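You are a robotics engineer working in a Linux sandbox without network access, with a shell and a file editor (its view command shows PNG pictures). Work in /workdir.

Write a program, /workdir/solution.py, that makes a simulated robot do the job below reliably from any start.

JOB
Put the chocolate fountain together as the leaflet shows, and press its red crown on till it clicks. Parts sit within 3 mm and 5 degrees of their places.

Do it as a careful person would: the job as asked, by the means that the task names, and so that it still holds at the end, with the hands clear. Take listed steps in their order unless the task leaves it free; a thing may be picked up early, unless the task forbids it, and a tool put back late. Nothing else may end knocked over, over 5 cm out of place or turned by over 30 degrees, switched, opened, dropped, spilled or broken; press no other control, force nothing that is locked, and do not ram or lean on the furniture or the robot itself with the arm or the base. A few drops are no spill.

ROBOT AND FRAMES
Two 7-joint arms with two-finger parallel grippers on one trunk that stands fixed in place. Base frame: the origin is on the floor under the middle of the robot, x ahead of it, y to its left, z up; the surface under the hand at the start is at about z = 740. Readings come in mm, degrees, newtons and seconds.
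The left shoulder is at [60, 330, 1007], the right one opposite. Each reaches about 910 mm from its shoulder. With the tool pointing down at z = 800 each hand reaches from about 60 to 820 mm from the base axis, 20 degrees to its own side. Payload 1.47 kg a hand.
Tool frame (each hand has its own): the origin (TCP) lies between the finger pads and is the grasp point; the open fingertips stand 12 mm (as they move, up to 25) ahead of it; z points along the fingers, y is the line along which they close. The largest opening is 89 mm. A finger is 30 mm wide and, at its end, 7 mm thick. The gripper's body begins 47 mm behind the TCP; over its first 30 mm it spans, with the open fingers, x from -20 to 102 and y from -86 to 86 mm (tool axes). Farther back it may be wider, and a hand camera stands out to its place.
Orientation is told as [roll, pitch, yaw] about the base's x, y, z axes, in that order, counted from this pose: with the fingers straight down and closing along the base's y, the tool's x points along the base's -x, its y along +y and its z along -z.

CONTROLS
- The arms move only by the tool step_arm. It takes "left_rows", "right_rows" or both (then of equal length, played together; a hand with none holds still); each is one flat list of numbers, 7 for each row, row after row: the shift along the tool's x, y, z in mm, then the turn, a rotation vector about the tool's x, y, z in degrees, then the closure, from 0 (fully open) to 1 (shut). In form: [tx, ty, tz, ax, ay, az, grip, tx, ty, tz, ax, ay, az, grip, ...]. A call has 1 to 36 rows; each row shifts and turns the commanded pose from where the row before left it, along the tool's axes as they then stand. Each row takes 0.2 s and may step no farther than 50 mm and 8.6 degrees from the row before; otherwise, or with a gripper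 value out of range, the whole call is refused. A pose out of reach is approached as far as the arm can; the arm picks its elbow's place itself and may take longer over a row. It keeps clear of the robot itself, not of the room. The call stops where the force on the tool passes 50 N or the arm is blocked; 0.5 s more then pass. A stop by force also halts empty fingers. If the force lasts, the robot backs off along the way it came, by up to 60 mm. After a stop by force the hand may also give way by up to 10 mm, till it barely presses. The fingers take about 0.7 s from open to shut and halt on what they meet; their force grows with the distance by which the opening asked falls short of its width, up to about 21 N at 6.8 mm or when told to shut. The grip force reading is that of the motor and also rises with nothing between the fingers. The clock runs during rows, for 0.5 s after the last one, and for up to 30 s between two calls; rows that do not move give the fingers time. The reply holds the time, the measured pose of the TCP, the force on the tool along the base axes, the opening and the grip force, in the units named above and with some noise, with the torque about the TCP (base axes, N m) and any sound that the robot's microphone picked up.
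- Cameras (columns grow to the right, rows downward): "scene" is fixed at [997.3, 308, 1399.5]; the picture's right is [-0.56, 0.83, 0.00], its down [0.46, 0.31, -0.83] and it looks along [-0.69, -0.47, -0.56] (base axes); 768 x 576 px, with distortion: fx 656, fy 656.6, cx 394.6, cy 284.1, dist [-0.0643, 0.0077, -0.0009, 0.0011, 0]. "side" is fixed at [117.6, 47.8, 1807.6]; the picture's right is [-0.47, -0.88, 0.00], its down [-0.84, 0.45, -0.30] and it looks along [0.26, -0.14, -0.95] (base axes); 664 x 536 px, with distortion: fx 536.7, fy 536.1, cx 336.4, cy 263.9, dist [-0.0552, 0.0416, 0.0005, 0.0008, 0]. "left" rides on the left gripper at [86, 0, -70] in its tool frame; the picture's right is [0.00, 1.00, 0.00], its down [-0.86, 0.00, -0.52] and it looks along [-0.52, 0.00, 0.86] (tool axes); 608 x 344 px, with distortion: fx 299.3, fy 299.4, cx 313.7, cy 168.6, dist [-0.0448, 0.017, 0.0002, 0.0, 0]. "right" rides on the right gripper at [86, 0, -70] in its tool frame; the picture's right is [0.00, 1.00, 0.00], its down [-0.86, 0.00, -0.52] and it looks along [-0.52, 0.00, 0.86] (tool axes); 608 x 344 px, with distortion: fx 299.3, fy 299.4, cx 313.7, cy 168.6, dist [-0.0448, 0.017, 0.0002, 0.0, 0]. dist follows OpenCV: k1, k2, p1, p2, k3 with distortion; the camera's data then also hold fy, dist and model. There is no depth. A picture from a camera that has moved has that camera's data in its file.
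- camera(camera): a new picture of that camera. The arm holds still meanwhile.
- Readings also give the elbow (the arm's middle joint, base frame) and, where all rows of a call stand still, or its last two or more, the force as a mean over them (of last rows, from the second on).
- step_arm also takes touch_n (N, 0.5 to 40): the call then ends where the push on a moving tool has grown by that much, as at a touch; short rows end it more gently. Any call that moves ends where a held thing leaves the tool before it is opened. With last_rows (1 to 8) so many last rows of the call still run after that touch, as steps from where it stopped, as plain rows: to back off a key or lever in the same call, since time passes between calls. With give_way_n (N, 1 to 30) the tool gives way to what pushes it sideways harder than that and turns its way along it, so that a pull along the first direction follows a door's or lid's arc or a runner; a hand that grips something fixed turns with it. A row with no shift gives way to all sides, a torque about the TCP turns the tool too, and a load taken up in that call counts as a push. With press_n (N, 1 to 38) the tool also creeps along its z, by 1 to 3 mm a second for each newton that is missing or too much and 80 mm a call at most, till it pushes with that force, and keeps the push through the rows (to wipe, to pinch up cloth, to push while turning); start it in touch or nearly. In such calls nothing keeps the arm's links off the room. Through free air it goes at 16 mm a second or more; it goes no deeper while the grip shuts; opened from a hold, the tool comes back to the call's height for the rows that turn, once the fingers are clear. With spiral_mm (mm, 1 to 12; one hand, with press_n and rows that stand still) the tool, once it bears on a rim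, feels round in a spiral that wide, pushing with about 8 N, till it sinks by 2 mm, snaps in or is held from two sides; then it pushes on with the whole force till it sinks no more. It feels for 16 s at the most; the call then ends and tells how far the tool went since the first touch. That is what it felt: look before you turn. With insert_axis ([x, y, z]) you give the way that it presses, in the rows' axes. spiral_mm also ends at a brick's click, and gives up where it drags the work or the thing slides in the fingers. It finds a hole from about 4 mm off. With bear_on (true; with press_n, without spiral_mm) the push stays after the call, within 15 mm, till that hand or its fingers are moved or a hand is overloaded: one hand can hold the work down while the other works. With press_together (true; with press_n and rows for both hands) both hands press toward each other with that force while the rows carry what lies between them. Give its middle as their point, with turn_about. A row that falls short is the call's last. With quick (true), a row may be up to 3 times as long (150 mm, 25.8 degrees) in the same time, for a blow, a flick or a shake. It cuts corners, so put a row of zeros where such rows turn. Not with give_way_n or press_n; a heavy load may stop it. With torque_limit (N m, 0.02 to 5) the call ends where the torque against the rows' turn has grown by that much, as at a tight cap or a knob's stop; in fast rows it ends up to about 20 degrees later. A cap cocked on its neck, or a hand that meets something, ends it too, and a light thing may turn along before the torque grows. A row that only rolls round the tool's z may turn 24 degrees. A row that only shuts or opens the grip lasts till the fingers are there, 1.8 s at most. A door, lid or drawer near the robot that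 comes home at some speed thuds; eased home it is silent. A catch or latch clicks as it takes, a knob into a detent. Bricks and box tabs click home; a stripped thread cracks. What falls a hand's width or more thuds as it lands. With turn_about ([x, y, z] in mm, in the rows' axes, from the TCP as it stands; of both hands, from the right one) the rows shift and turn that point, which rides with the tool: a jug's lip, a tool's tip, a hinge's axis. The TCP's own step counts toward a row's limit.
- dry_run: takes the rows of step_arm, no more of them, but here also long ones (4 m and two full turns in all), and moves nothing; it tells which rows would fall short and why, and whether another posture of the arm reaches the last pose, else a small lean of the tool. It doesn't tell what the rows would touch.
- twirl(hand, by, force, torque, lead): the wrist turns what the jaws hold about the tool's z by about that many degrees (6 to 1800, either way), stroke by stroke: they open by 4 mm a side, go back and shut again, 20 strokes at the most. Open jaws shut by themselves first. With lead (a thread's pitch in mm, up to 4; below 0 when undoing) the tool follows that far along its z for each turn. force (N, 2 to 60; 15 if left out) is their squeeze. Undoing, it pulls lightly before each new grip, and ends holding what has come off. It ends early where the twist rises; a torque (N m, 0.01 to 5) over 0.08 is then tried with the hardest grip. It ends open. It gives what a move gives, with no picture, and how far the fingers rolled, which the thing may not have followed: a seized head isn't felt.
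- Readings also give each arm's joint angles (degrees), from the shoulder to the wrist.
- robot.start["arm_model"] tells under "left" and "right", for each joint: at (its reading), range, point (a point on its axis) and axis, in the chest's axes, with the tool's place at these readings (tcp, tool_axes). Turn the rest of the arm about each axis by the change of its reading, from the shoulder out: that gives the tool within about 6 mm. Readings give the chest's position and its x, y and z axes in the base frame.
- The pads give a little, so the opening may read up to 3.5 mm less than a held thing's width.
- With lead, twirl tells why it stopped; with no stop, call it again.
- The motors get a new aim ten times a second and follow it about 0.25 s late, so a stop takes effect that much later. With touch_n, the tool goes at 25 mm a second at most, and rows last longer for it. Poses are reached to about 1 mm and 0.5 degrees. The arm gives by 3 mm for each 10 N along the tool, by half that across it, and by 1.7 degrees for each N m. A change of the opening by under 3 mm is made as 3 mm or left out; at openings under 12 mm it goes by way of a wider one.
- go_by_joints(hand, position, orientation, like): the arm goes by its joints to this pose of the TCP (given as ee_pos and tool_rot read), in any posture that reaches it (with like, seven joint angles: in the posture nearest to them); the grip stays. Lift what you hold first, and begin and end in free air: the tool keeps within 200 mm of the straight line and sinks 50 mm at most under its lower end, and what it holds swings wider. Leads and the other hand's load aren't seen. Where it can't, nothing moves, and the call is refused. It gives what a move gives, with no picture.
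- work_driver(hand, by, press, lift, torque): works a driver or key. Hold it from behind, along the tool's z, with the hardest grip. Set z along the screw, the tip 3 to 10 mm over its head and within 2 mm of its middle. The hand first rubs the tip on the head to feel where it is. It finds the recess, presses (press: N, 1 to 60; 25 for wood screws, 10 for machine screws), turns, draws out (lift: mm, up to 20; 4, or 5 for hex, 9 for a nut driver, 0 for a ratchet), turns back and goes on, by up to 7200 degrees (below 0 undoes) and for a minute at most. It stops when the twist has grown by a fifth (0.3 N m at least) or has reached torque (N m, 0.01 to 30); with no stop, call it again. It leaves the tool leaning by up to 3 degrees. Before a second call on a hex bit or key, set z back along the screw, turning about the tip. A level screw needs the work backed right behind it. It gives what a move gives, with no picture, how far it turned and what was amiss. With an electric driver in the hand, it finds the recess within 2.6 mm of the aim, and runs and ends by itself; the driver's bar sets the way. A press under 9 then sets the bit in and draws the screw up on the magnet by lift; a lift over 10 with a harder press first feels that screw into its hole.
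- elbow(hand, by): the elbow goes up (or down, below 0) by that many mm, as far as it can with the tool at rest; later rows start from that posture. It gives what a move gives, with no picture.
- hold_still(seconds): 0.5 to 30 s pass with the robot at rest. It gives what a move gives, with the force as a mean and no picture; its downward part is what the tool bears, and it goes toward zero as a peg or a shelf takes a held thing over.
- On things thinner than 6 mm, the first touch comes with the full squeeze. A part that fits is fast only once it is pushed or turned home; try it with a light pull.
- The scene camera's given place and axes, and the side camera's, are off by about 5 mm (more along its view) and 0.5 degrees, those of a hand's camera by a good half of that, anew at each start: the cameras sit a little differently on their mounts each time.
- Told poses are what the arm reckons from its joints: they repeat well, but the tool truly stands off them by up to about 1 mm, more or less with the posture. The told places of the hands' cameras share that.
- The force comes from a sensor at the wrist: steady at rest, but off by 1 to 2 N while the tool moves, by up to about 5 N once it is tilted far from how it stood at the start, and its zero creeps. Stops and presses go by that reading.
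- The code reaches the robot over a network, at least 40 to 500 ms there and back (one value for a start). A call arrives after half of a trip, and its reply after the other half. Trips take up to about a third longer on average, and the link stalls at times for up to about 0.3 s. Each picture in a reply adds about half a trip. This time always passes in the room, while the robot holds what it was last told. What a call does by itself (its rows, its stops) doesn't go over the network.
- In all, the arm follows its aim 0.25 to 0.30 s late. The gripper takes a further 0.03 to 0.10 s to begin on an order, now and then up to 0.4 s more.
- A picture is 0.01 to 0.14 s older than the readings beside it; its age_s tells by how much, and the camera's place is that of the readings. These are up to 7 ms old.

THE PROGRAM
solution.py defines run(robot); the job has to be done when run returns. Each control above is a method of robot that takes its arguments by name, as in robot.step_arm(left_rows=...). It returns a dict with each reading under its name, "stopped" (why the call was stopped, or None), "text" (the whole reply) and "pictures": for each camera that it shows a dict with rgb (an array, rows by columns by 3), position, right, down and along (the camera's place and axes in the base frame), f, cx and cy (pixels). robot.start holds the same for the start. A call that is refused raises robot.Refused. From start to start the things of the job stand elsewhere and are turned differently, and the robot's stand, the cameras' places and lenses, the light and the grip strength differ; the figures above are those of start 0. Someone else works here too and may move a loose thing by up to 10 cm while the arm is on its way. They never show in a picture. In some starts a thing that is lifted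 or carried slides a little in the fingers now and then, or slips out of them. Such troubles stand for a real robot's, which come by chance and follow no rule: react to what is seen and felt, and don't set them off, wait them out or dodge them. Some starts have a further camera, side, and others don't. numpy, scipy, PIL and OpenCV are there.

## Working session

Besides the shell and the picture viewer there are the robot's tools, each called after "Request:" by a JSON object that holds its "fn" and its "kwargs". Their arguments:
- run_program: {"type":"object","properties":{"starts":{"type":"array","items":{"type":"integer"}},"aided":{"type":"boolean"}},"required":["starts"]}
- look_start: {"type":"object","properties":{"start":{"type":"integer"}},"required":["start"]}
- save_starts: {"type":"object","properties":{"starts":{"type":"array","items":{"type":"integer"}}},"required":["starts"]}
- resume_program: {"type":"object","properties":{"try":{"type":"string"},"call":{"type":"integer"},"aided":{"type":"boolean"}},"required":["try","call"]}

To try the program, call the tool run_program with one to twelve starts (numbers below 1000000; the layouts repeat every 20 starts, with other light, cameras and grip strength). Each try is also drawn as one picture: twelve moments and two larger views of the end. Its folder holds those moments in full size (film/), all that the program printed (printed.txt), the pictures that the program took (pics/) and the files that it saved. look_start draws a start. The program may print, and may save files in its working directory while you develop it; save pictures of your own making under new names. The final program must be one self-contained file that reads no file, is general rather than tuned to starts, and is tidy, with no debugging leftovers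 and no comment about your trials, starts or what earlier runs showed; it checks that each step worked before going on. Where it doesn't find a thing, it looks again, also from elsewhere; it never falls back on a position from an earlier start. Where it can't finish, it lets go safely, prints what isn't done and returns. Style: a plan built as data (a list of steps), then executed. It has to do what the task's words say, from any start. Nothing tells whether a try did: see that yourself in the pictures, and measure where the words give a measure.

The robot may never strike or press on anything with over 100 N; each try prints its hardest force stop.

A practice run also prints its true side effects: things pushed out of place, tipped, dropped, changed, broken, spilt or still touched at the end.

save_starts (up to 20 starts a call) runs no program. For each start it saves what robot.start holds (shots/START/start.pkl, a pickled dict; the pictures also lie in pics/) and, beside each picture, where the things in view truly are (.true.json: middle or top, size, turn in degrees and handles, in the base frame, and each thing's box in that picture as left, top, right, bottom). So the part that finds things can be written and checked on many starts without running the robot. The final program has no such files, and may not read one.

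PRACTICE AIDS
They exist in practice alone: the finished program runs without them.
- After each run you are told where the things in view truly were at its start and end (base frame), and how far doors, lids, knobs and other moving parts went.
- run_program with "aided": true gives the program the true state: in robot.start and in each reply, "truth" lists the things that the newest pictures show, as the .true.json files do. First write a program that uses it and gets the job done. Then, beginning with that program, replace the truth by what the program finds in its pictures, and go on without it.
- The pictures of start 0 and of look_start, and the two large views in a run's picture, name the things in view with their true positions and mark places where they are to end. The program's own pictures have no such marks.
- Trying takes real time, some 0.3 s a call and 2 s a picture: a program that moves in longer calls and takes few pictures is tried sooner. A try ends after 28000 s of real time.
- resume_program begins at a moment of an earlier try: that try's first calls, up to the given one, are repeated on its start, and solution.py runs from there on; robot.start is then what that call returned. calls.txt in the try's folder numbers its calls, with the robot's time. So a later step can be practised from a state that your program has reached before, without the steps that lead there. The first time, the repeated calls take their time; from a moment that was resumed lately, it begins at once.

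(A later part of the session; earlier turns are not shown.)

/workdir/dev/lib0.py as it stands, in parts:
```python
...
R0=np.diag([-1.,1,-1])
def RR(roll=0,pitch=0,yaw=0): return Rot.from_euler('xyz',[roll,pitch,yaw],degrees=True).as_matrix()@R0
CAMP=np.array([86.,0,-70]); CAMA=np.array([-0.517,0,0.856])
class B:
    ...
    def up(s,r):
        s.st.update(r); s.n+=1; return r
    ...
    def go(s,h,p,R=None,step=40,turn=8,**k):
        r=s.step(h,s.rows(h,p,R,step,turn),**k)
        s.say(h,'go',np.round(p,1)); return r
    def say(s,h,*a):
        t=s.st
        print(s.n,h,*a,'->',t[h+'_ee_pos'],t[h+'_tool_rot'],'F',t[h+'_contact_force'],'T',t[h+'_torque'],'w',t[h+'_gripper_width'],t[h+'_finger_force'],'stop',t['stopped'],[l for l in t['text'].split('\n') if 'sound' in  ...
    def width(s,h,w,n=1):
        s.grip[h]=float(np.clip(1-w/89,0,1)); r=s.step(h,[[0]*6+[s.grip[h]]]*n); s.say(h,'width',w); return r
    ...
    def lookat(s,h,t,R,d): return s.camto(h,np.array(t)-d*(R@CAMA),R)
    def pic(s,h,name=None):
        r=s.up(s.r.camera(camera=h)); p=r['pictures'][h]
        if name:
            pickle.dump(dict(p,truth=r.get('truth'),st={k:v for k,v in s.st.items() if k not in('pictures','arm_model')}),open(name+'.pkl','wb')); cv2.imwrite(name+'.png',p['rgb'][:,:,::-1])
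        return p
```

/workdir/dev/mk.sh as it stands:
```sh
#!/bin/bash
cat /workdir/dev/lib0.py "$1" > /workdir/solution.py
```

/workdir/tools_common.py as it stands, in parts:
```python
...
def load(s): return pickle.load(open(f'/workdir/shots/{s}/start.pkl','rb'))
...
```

View /workdir/runs/003_start7/film.png

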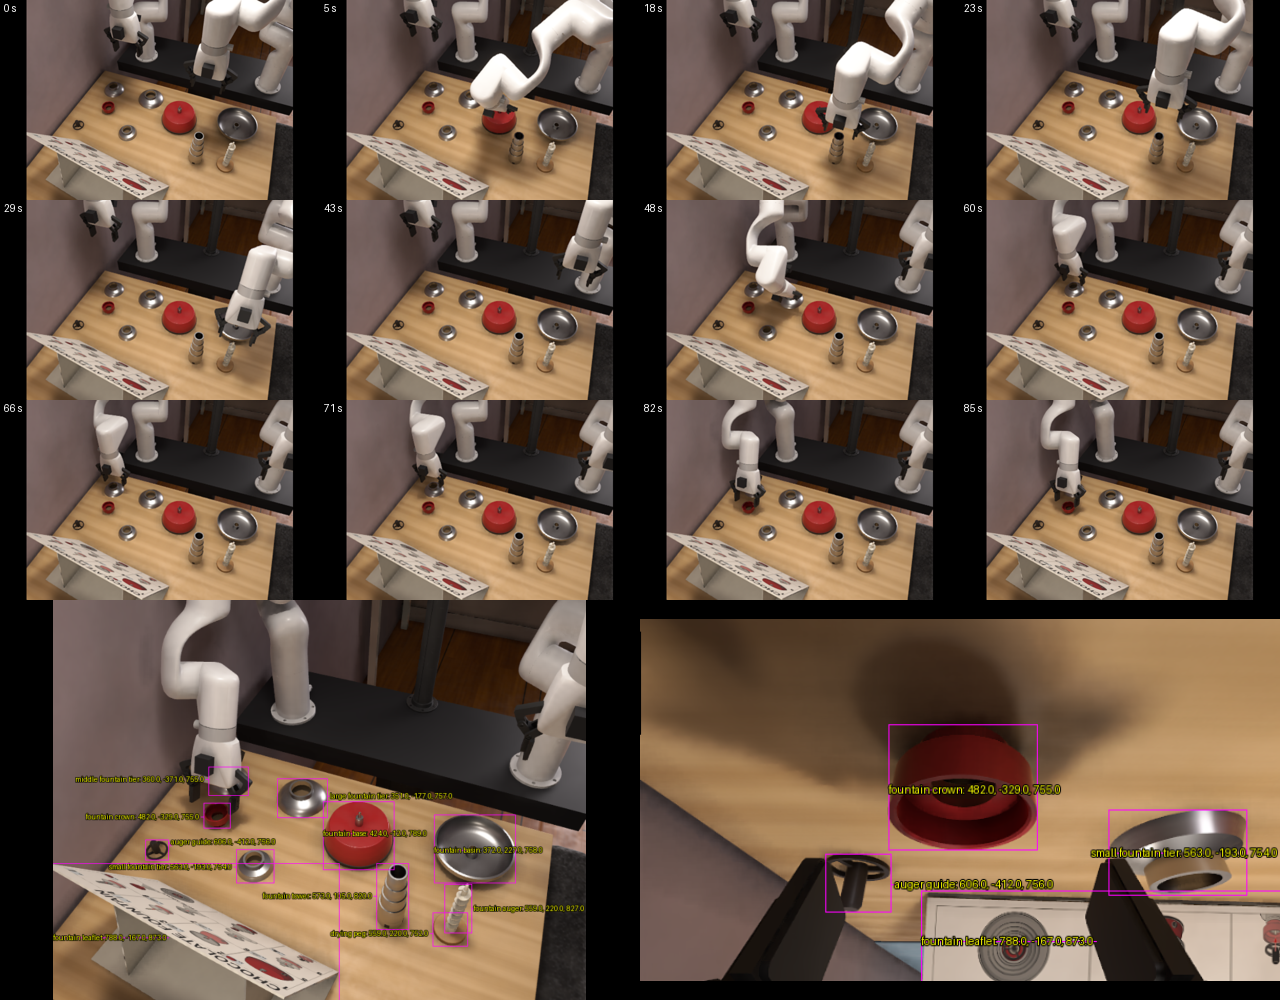

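```bash
cd /workdir; cat > dev/mont.py <<'E'
import sys,cv2,numpy as np
def mont(files,out,cols=3,crop=(150,0,470,344),sc=2,flip=True,gamma=0.8):
    ims=[]
    for f in files:
        im=cv2.imread(f) if isinstance(f,str) else f
        if crop: im=im[crop[1]:crop[3],crop[0]:crop[2]]
        if flip: im=im[::-1,::-1]
        im=(255*(im/255.)**gamma).astype(np.uint8)
        ims.append(cv2.resize(im,None,fx=sc,fy=sc,interpolation=cv2.INTER_CUBIC if sc>1 else cv2.INTER_AREA))
    while len(ims)%cols: ims.append(ims[0]*0)
    cv2.imwrite(out,np.vstack([np.hstack(ims[i:i+cols]) for i in range(0,len(ims),cols)]))
E
python3 -c "
import sys; sys.path.insert(0,'dev')
from mont import *
d='runs/003_start7/'
mont([d+f'{n}_{k}.png' for k in('top','low') for n in('base','tower','auger','basin')],'/tmp/a.png',cols=4,crop=(205,20,425,344),sc=2.2)
"
```

```text
(no output)
```

View /tmp/a.png

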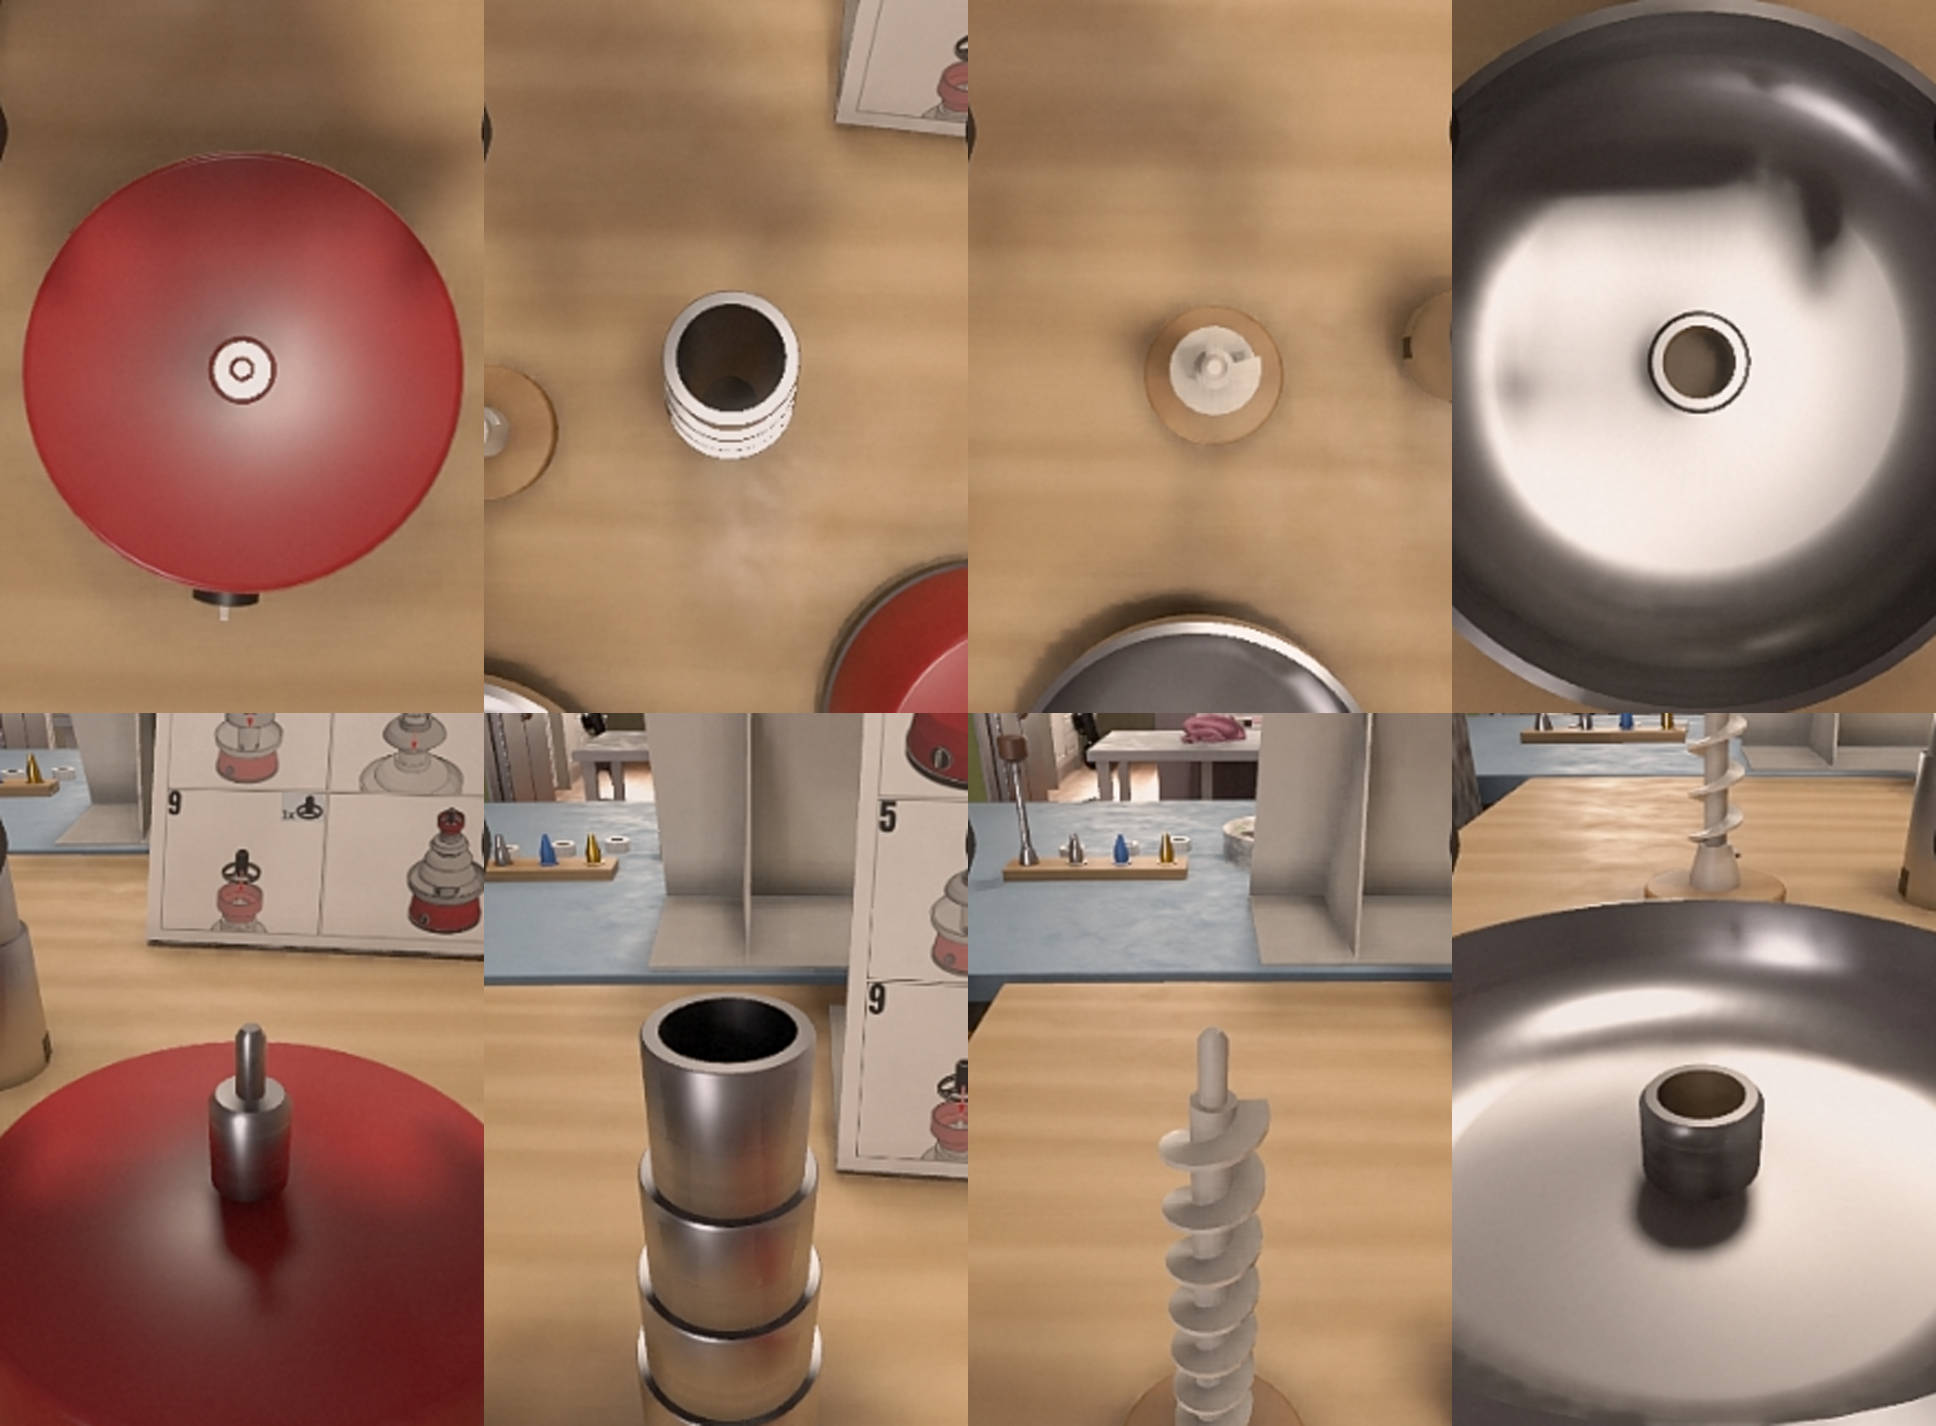

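```bash
cd /workdir; cat > dev/kin0.py <<'E'
import numpy as np
from scipy.spatial.transform import Rotation as Rot
def rotm(a,t):
    K=np.array([[0,-a[2],a[1]],[a[2],0,-a[0]],[-a[1],a[0],0]]); return np.eye(3)+np.sin(t)*K+(1-np.cos(t))*K@K
class Arm:
    def __init__(s,start,h):
        m=start['arm_model'][h]; C=np.array(start['chest axes']).T; c=np.array(start['chest position'])
        s.at=np.array(m['at']); s.lim=np.array(m['range']); s.pt=np.array(m['point'])@C.T+c; s.ax=np.array(m['axis'])@C.T; s.ax/=np.linalg.norm(s.ax,axis=1)[:,None]
        s.tcp=C@np.array(m['tcp'])+c; s.R=C@np.array(m['tool_axes']).T
    def frames(s,q):
        R=np.eye(3);t=np.zeros(3);out=[]
        for i in range(7):
            Ri=rotm(s.ax[i],np.radians(q[i]-s.at[i])); t=t+R@(s.pt[i]-Ri@s.pt[i]); R=R@Ri; out.append((R,t))
        return out
    def fk(s,q):
        F=s.frames(q); R,t=F[-1]
        return R@s.tcp+t,R@s.R,np.array([F[i][0]@s.pt[i]+F[i][1] for i in range(7)]),np.array([F[i][0]@s.ax[i] for i in range(7)])
def project(p,P):
    d=np.asarray(P,float)-p['position']; z=d@p['along']; x=d@p['right']/z; y=d@p['down']/z
    k1,k2,p1,p2,k3=p['dist']; r=x*x+y*y; f=1+k1*r+k2*r*r+k3*r**3
    return np.stack([p['f']*(x*f+2*p1*x*y+p2*(r+2*x*x))+p['cx'],p['fy']*(y*f+p1*(r+2*y*y)+2*p2*x*y)+p['cy']],-1)
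E
python3 -c "
import sys; sys.path.insert(0,'dev')
from kin0 import *; from tools_common import *
np.set_printoptions(precision=1,suppress=True)
for s in (0,7):
  d=load(s)
  for h in('left','right'):
    a=Arm(d,h); p,R,P,A=a.fk(np.zeros(7)); print(h,p,R.round(2).tolist(),(P-P[0]).round(1).tolist(),A.round(2).tolist())
for s in range(20):
  d=load(s); print(s,d['left_joint angles'],d['right_joint angles'],d['right_elbow'])
"
```

```text
left [ -41.1  330.1 1889.3] [[-1.0, 0.0, -0.0], [-0.0, -1.0, -0.0], [-0.0, -0.0, 1.0]] [[0.0, 0.0, 0.0], [-0.0, 0.0, 0.0], [0.0, -0.0, 293.0], [52.5, -0.0, 293.0], [-25.0, -0.0, 635.5], [-25.0, -0.0, 635.5], [-101.0, 0.0, 732.5]] [[0.0, 0.0, -1.0], [-0.0, 1.0, -0.0], [-0.0, -0.0, -1.0], [-0.0, 1.0, 0.0], [-0.0, -0.0, -1.0], [-0.0, 1.0, -0.0], [0.0, 0.0, -1.0]]
right [ -40.8 -330.  1889.3] [[-1.0, 0.0, 0.0], [-0.0, -1.0, 0.0], [0.0, 0.0, 1.0]] [[0.0, 0.0, 0.0], [0.0, 0.0, 0.0], [0.0, -0.0, 293.0], [52.6, 0.0, 293.0], [-24.9, -0.0, 635.5], [-24.9, -0.0, 635.5], [-100.9, -0.0, 732.5]] [[0.0, 0.0, 1.0], [-0.0, 1.0, -0.0], [0.0, -0.0, 1.0], [-0.0, 1.0, -0.0], [0.0, 0.0, 1.0], [-0.0, 1.0, -0.0], [0.0, 0.0, 1.0]]
left [ -41.1  330.1 1889.4] [[-1.0, -0.0, -0.0], [0.0, -1.0, 0.0], [-0.0, 0.0, 1.0]] [[0.0, 0.0, 0.0], [0.0, 0.0, 0.0], [-0.0, -0.0, 293.0], [52.5, -0.0, 293.0], [-25.0, 0.0, 635.5], [-25.0, 0.0, 635.5], [-101.1, 0.0, 732.5]] [[0.0, 0.0, -1.0], [0.0, 1.0, 0.0], [0.0, -0.0, -1.0], [0.0, 1.0, 0.0], [0.0, -0.0, -1.0], [0.0, 1.0, -0.0], [0.0, -0.0, -1.0]]
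right [ -40.9 -330.  1889.4] [[-1.0, -0.0, 0.0], [0.0, -1.0, -0.0], [0.0, -0.0, 1.0]] [[0.0, 0.0, 0.0], [-0.0, 0.0, 0.0], [0.0, -0.0, 293.0], [52.5, -0.0, 293.0], [-25.0, -0.0, 635.5], [-25.0, -0.0, 635.5], [-101.0, -0.0, 732.5]] [[0.0, 0.0, 1.0], [0.0, 1.0, 0.0], [0.0, -0.0, 1.0], [-0.0, 1.0, 0.0], [0.0, -0.0, 1.0], [-0.0, 1.0, 0.0], [0.0, -0.0, 1.0]]
0 [28.6, 9.5, 12.3, 97.7, -2.1, 73.1, -138.5] [-62.4, -40.7, 37.3, 123.7, 23.3, 90.5, 147.8] [13.9, -174.0, 1255.8]
1 [21.9, 2.1, 8.6, 101.0, -0.3, 76.9, -149.4] [38.1, -33.8, -19.6, 121.4, -10.8, 90.9, -158.6] [-25.0, -419.1, 1278.0]
2 [23.6, -1.9, 8.8, 105.9, 0.3, 76.0, -147.7] [31.5, -17.2, -16.3, 124.8, -5.0, 71.8, -162.6] [35.0, -363.0, 1302.1]
3 [37.0, -7.4, 4.3, 109.1, 0.6, 78.4, -138.8] [-94.8, -25.5, 68.4, 104.1, 23.6, 86.2, 149.5] [118.0, -225.9, 1280.0]
4 [49.6, -15.3, -11.1, 116.9, -3.0, 78.2, -140.4] [42.8, -31.5, -22.9, 128.0, -11.9, 81.6, -155.2] [-8.0, -421.0, 1282.1]
5 [75.0, -19.2, -44.5, 121.6, -14.0, 73.0, -143.7] [34.8, -19.7, -13.1, 127.6, -4.6, 71.6, -156.0] [25.1, -369.1, 1300.0]
6 [49.9, -15.9, -11.4, 114.3, -3.2, 81.2, -140.6] [-66.7, -24.4, 52.1, 119.5, 19.5, 76.8, 158.1] [62.0, -230.0, 1286.9]
7 [28.0, -3.0, 3.5, 110.7, 0.2, 72.2, -148.6] [19.8, -24.7, -3.2, 127.9, -1.4, 76.8, -162.8] [-9.1, -358.0, 1294.9]
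8 [38.6, -17.4, -14.3, 116.0, -4.3, 81.0, -154.3] [20.6, -33.7, 4.0, 139.1, 2.2, 74.6, -156.8] [-53.0, -368.0, 1280.0]
9 [98.0, -34.3, -57.4, 116.8, -28.6, 84.2, -131.2] [36.6, -12.0, -27.6, 120.0, -6.0, 70.8, -168.7] [62.0, -359.1, 1303.0]
10 [48.7, -16.5, -10.7, 111.8, -3.1, 84.5, -141.3] [37.0, -12.4, -27.3, 121.4, -5.9, 69.9, -167.7] [61.0, -360.0, 1302.9]
11 [38.6, -16.4, -2.3, 115.5, -0.8, 81.0, -143.3] [-66.1, -22.5, 54.3, 116.2, 18.5, 78.0, 162.0] [65.0, -236.1, 1289.0]
12 [77.7, -21.8, -48.8, 110.9, -16.3, 84.1, -147.3] [35.2, -19.6, -12.8, 122.8, -4.4, 76.5, -155.9] [25.9, -367.9, 1300.0]
13 [95.3, -29.8, -59.5, 109.4, -25.5, 87.1, -139.0] [35.1, -19.6, -12.8, 123.4, -4.4, 75.7, -155.8] [26.0, -368.1, 1300.0]
14 [41.9, -8.1, -12.8, 113.6, -1.8, 74.2, -150.2] [20.0, -23.8, -2.8, 126.2, -1.2, 77.6, -162.4] [-4.8, -357.0, 1295.9]
15 [38.8, -16.2, -14.8, 126.1, -4.3, 69.5, -153.9] [20.5, -25.2, -4.4, 118.9, -1.9, 86.3, -163.4] [-10.9, -361.1, 1294.1]
16 [56.5, -24.0, -19.3, 121.1, -7.8, 81.9, -140.1] [51.5, -11.1, -35.8, 119.4, -6.9, 69.8, -161.5] [75.0, -361.1, 1302.9]
17 [33.5, -11.9, 4.4, 107.5, 1.0, 84.3, -142.2] [51.3, -23.1, -40.0, 119.8, -14.9, 78.7, -163.4] [38.1, -412.0, 1292.1]
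18 [39.8, -13.9, -13.9, 119.1, -3.4, 74.5, -152.7] [20.2, -23.5, -3.1, 120.6, -1.2, 82.9, -162.4] [-2.9, -355.9, 1297.0]
19 [12.5, 4.6, 18.2, 93.9, -1.6, 81.7, -149.1] [20.0, -25.1, -3.6, 125.4, -1.5, 79.7, -163.1] [-11.0, -359.1, 1294.9]
```

```bash
cd /workdir; cat >> dev/lib0.py <<'E'
def rpy(R): return [float(x) for x in Rot.from_matrix(R@R0.T).as_euler('xyz',degrees=True)]
def _gj(s,h,p,R,like=None):
    k={} if like is None else dict(like=[float(x) for x in like])
    try: r=s.up(s.r.go_by_joints(hand=h,position=[float(x) for x in p],orientation=rpy(R),**k))
    except s.r.Refused as e: print('refused',e); return None
    s.say(h,'gj',np.round(p,1),r[h+'_joint angles']); return r
B.gj=_gj
E
cat > dev/e3.py <<'E'
def run(robot):
    b=B(robot)
    T={t['name']:t for t in robot.start['truth']}
    def top(n): t=T[n]; return np.array([*t['centre'][:2],t['foot_top_z'][1]])
    R=RR(0,-59,-90)
    b.go('left',[430,150,1080],RR())
    b.gj('left',np.array([430,190,1100])-R@CAMP,R)
    b.go('right',[450,-130,1000],RR(0,0,0))
    b.pic('left','grip_side'); b.pic('scene','sc1'); b.pic('side','sd1')
    b.width('right',50); b.pic('left','grip_side50')
    b.gj('right',[450,-130,1000],RR(0,0,90))
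    b.pic('left','grip_front50'); b.pic('scene','sc2'); b.pic('side','sd2')
    for w in (89,25,6):
        b.width('right',w); b.pic('left',f'grip_front{w}'); b.pic('right',f'own{w}')
    b.width('right',89)
    b.gj('left',[400,300,1080],RR(0,0,-90))
    h='right'
    for n in ('large fountain tier','middle fountain tier','small fountain tier','auger guide','fountain crown'):
            p=top(n); k=n.replace('fountain','').replace(' ','')
            y=90
            b.go(h,[p[0],p[1],960],RR(0,0,y))
            R=RR(0,31,y)
            b.lookat(h,p,R,145); b.pic(h,k+'_top')
            b.go(h,p+[0,0,35],RR(0,0,y)); b.pic(h,k+'_mid')
            b.go(h,[p[0],p[1],960],RR(0,0,y))
            print(b.st['right_joint angles'],b.st['right_elbow'])
E
sed -i 's/RR(0,0,90)/RR(0,0,-90)/; s/y=90/y=-90/' dev/e3.py
dev/mk.sh dev/e3.py
```

```text
(no output)
```

Request:
{"fn": "run_program", "kwargs": {"starts": [0], "aided": true}}

```text
start 0: the program ran to its end; ended at 55 s after 53 calls; force stops 0; side effects: none; picture: runs/004_start0/film.png
truly, at the start (base frame, mm): fountain base middle [365.0, -89.0, 789.0], turned -93.0 degrees; fountain basin middle [281.0, 154.0, 758.0], turned 74.0 degrees; fountain auger middle [594.0, 72.0, 827.0], turned -89.0 degrees; fountain tower middle [518.0, -37.0, 820.0], turned 116.0 degrees; large fountain tier middle [315.0, -249.0, 757.0], turned -88.0 degrees; middle fountain tier middle [256.0, -432.0, 755.0], turned 87.0 degrees; small fountain tier middle [492.0, -500.0, 754.0], turned -2.0 degrees; auger guide middle [455.0, -288.0, 756.0], turned -21.0 degrees; fountain crown middle [375.0, -384.0, 755.0], turned -86.0 degrees; drying peg middle [594.0, 72.0, 752.0], turned -89.0 degrees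; fountain leaflet middle [701.0, -231.0, 873.0], turned -83.0 degrees
truly, at the end (base frame, mm): fountain base middle [365.0, -89.0, 789.0], turned -93.0 degrees; fountain basin middle [281.0, 154.0, 758.0], turned 74.0 degrees; fountain auger middle [594.0, 72.0, 827.0], turned -89.0 degrees; fountain tower middle [518.0, -37.0, 820.0], turned 116.0 degrees; large fountain tier middle [315.0, -249.0, 757.0], turned -88.0 degrees; middle fountain tier middle [256.0, -432.0, 755.0], turned 87.0 degrees; small fountain tier middle [492.0, -500.0, 754.0], turned -2.0 degrees; auger guide middle [455.0, -288.0, 756.0], turned -21.0 degrees; fountain crown middle [375.0, -384.0, 755.0], turned -86.0 degrees; fountain leaflet middle [701.0, -231.0, 873.0], turned -83.0 degrees; drying peg middle [594.0, 72.0, 752.0], turned -89.0 degrees
0.0 stop stopped in row 4 (right hand): the arm was blocked (forearm on something outside); the commanded pose is now the measured one []
33 right go [ 256. -432.  806.] -> [255.3, -431.8, 806.0] [0.0, 0.0, -90.0] F [-0.2, 0.1, 0.2] T [-0.01, -0.02, 0.0] w 88.9 0.1 stop None []
35 right go [ 256. -432.  960.] -> [256.0, -431.5, 960.5] [0.3, -0.1, -90.0] F [0.3, -0.2, 0.1] T [0.03, 0.03, 0.0] w 88.9 0.1 stop None []
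[17.8, -66.3, -33.0, 157.2, -30.1, 85.4, -84.4] [-169.8, -434.1, 1164.9]
36 right go [ 492. -500.  960.] -> [492.9, -499.4, 959.5] [-0.3, 0.0, -89.9] F [0.6, 0.8, -0.1] T [-0.09, 0.08, 0.01] w 88.9 0.2 stop None []
37 right go [ 492.  -537.3  808.7] -> [505.8, -497.6, 892.4] [0.7, 14.4, -87.0] F [0.5, -0.2, -0.2] T [0.03, 0.07, 0.02] w 88.9 0.1 stop stopped in row 4 (right hand): the arm was blocked; the commanded pose is now the measured one []
39 right go [ 492. -500.  803.] -> [491.3, -504.2, 804.0] [0.0, -0.1, -90.4] F [0.1, 0.3, -0.1] T [-0.03, 0.02, 0.0] w 88.9 0.1 stop None []
41 right go [ 492. -500.  960.] -> [492.0, -500.3, 960.4] [0.2, -0.2, -89.9] F [0.1, 0.0, 0.2] T [-0.01, 0.02, -0.01] w 88.9 0.0 stop None []
[68.9, 12.5, -94.6, 118.5, 13.9, 63.0, -122.2] [130.1, -294.0, 1293.9]
42 right go [ 455. -288.  960.] -> [456.2, -288.0, 960.5] [0.0, 0.1, -90.3] F [-0.1, -0.2, 0.2] T [0.02, -0.01, 0.0] w 88.9 0.0 stop None []
43 right go [ 455.  -325.3  813.7] -> [454.7, -324.2, 814.2] [-0.2, 31.3, -89.7] F [0.8, 0.1, 0.3] T [0.0, 0.09, 0.06] w 88.9 0.1 stop None []
45 right go [ 455. -288.  808.] -> [455.1, -288.7, 807.4] [-0.1, -0.1, -90.3] F [0.1, 0.3, 0.2] T [-0.04, 0.02, 0.0] w 88.9 0.1 stop None []
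47 right go [ 455. -288.  960.] -> [454.6, -287.6, 960.1] [0.4, -0.1, -89.9] F [0.5, -0.4, -0.2] T [0.04, 0.08, 0.0] w 88.9 0.1 stop None []
[128.7, 23.2, -127.9, 131.8, 20.1, 63.9, -100.7] [38.9, -237.0, 1289.0]
48 right go [ 375. -384.  960.] -> [374.4, -384.6, 961.0] [0.0, -0.1, -89.9] F [0.0, 0.0, 0.0] T [0.0, 0.0, 0.0] w 88.9 0.1 stop None []
49 right go [ 375.  -421.3  810.7] -> [375.1, -420.9, 809.8] [-0.2, 31.1, -90.4] F [0.3, 0.1, 0.0] T [-0.01, 0.02, 0.03] w 88.9 0.1 stop None []
51 right go [ 375. -384.  805.] -> [374.4, -383.8, 805.2] [0.0, -0.1, -90.0] F [0.8, 0.5, 0.0] T [-0.06, 0.09, -0.01] w 88.9 0.1 stop None []
53 right go [ 375. -384.  960.] -> [374.9, -384.3, 959.9] [0.2, -0.1, -89.9] F [-0.3, -0.2, -0.3] T [0.03, -0.03, 0.0] w 88.5 0.0 stop None []
[129.9, 36.6, -145.0, 144.8, 21.6, 67.8, -119.4] [-7.1, -202.9, 1268.0]
```

```bash
cd /workdir; head -16 runs/004_start0/printed.txt | cut -c1-150; grep -c "stopped in" runs/004_start0/printed.txt;  python3 -c "
import sys; sys.path.insert(0,'dev')
from mont import *
d='runs/004_start0/'
mont([d+f'{n}.png' for n in('grip_side','grip_front50','grip_front89','grip_front6')],'/tmp/a.png',cols=2,crop=None,sc=1.5,gamma=0.6)
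"
```

```text
1 left go [ 430  150 1080] -> [429.6, 150.4, 1079.4] [-0.1, 0.0, 0.1] F [-0.2, -0.1, -0.3] T [0.01, -0.04, 0.0] w 88.9 0.1 stop None []
2 left gj [ 430.    85.7 1137.7] [-1.9, -20.6, 7.8, 126.7, 63.7, 77.8, 78.2] -> [429.9, 85.9, 1137.6] [0.1, -58.9, -90.0] F [-0.2, 3.1, -1.7] T [-0.46
3 right go [ 450 -130 1000] -> [449.7, -129.3, 1000.4] [-0.2, 0.0, 0.0] F [-0.2, 0.3, 0.2] T [-0.03, -0.03, 0.0] w 88.9 0.0 stop None []
7 right width 50 -> [449.8, -129.5, 1000.3] [0.0, -0.1, 0.1] F [-0.1, 0.0, -0.1] T [-0.01, -0.02, 0.0] w 50.2 0.1 stop None []
9 right gj [ 450 -130 1000] [42.0, -7.3, -14.1, 119.2, -1.9, 68.0, -61.3] -> [449.8, -129.6, 1000.3] [-0.1, 0.0, -90.0] F [-0.2, 0.5, -0.2] T [-0.06, 
13 right width 89 -> [450.2, -129.9, 1000.1] [-0.1, 0.0, -90.0] F [0.0, 0.3, -0.1] T [-0.04, 0.0, 0.0] w 88.9 0.1 stop None []
16 right width 25 -> [450.2, -129.9, 1000.1] [-0.1, 0.0, -90.0] F [0.1, 0.2, -0.1] T [-0.02, 0.01, 0.0] w 24.7 0.1 stop None []
19 right width 6 -> [450.2, -129.9, 1000.1] [-0.1, 0.0, -90.0] F [0.1, 0.3, -0.1] T [-0.04, 0.02, 0.0] w 5.7 0.0 stop None []
22 right width 89 -> [450.2, -129.9, 1000.1] [-0.1, 0.0, -90.0] F [0.1, 0.3, -0.2] T [-0.04, 0.02, 0.0] w 88.9 0.0 stop None []
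23 left gj [ 400  300 1080] [-28.3, -30.1, 25.0, 123.3, 12.3, 84.5, 82.4] -> [400.4, 299.9, 1080.5] [0.0, -0.1, -90.0] F [0.0, -0.2, -0.1] T [0.02, -0
24 right go [ 315. -249.  960.] -> [314.8, -248.9, 959.4] [0.0, 0.1, -90.0] F [0.2, 0.3, -0.2] T [-0.04, 0.03, 0.0] w 88.9 0.0 stop None []
25 right go [ 315.  -286.3  814.7] -> [315.0, -286.4, 815.6] [-0.1, 30.9, -90.0] F [0.4, 0.1, -0.1] T [-0.01, 0.04, 0.02] w 88.9 0.1 stop None []
27 right go [ 315. -249.  809.] -> [315.3, -249.8, 808.0] [0.1, 0.0, -89.8] F [0.0, 0.2, 0.2] T [-0.03, 0.01, 0.0] w 88.9 0.1 stop None []
29 right go [ 315. -249.  960.] -> [314.7, -248.7, 960.1] [0.3, 0.2, -90.3] F [0.1, 0.3, 0.0] T [-0.04, 0.03, 0.0] w 88.9 0.0 stop None []
[38.5, -44.1, -17.6, 153.2, -12.9, 69.7, -59.6] [-61.9, -447.0, 1252.1]
30 right go [ 256. -432.  960.] -> [255.6, -431.7, 961.2] [-0.2, -0.2, -90.2] F [0.3, 0.3, 0.3] T [-0.04, 0.03, 0.0] w 88.9 0.0 stop None []
2
```

View /tmp/a.png

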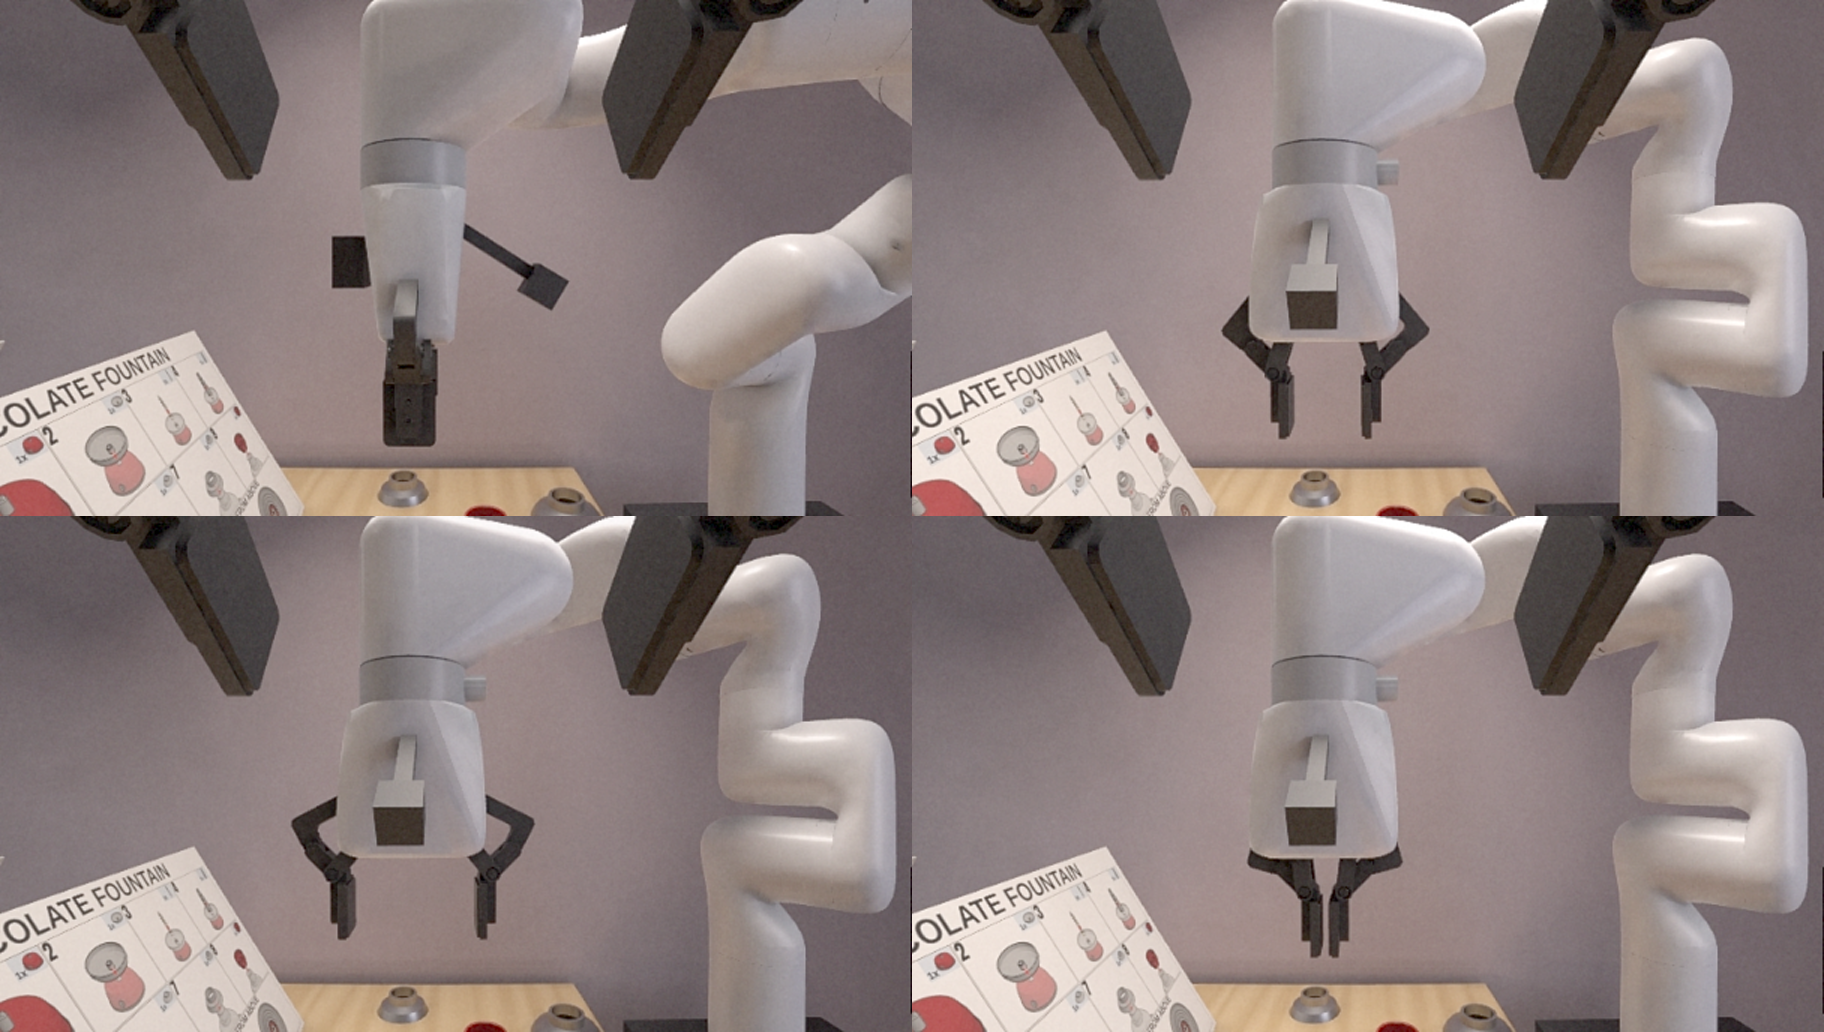

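```bash
cd /workdir; cat > dev/rect.py <<'E'
import sys; sys.path.insert(0,'/workdir/dev'); sys.path.insert(0,'/workdir')
import numpy as np,cv2,pickle
from kin0 import *
from lib0 import RR
def L(f): return pickle.load(open(f if f.endswith('.pkl') else f+'.pkl','rb'))
def rect(p,o,u,v,ur,vr,sc=3,grid=20,gamma=0.65):
    us=np.arange(ur[0],ur[1],1/sc); vs=np.arange(vr[1],vr[0],-1/sc)
    P=np.array(o,float)+us[None,:,None]*np.array(u)+vs[:,None,None]*np.array(v)
    m=project(p,P).astype(np.float32)
    im=cv2.remap(p['rgb'][:,:,::-1].copy(),m[...,0],m[...,1],cv2.INTER_CUBIC); im=(255*(im/255.)**gamma).astype(np.uint8)
    if grid:
      ov=im.copy()
      for a in range(int(np.ceil(ur[0]/grid))*grid,int(ur[1]),grid):
        x=int(round((a-ur[0])*sc)); cv2.line(ov,(x,0),(x,im.shape[0]),(255,255,0),1); cv2.putText(im,str(a),(x+1,10),0,0.35,(0,0,255)); cv2.putText(ov,str(a),(x+1,10),0,0.35,(0,0,255))
      for a in range(int(np.ceil(vr[0]/grid))*grid,int(vr[1]),grid):
        y=int(round((vr[1]-a)*sc)); cv2.line(ov,(0,y),(im.shape[1],y),(255,255,0),1); cv2.putText(im,str(a),(0,y-1),0,0.35,(0,0,255)); cv2.putText(ov,str(a),(0,y-1),0,0.35,(0,0,255))
      im=cv2.addWeighted(im,0.6,ov,0.4,0)
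    return im
E
python3 -c "
import sys; sys.path.insert(0,'dev')
from rect import *
d='runs/004_start0/'
ims=[]
for n,ax in (('grip_side50',0),('grip_front50',1),('grip_front89',1)):
    p=L(d+n); o=np.array(p['st']['right_ee_pos']); R=RR(*p['st']['right_tool_rot'])
    ims.append(rect(p,o,R[:,ax],-R[:,2],(-70,130) if ax==0 else (-95,95),(-30,290),3))
cv2.imwrite('/tmp/a.png',np.hstack(ims))
from mont import *
mont([d+f'{n}_{k}.png' for k in('top','mid') for n in('largetier','smalltier','augerguide','crown')],'/tmp/b.png',cols=4,crop=(195,30,435,290),sc=2)
"
```

```text
(no output)
```

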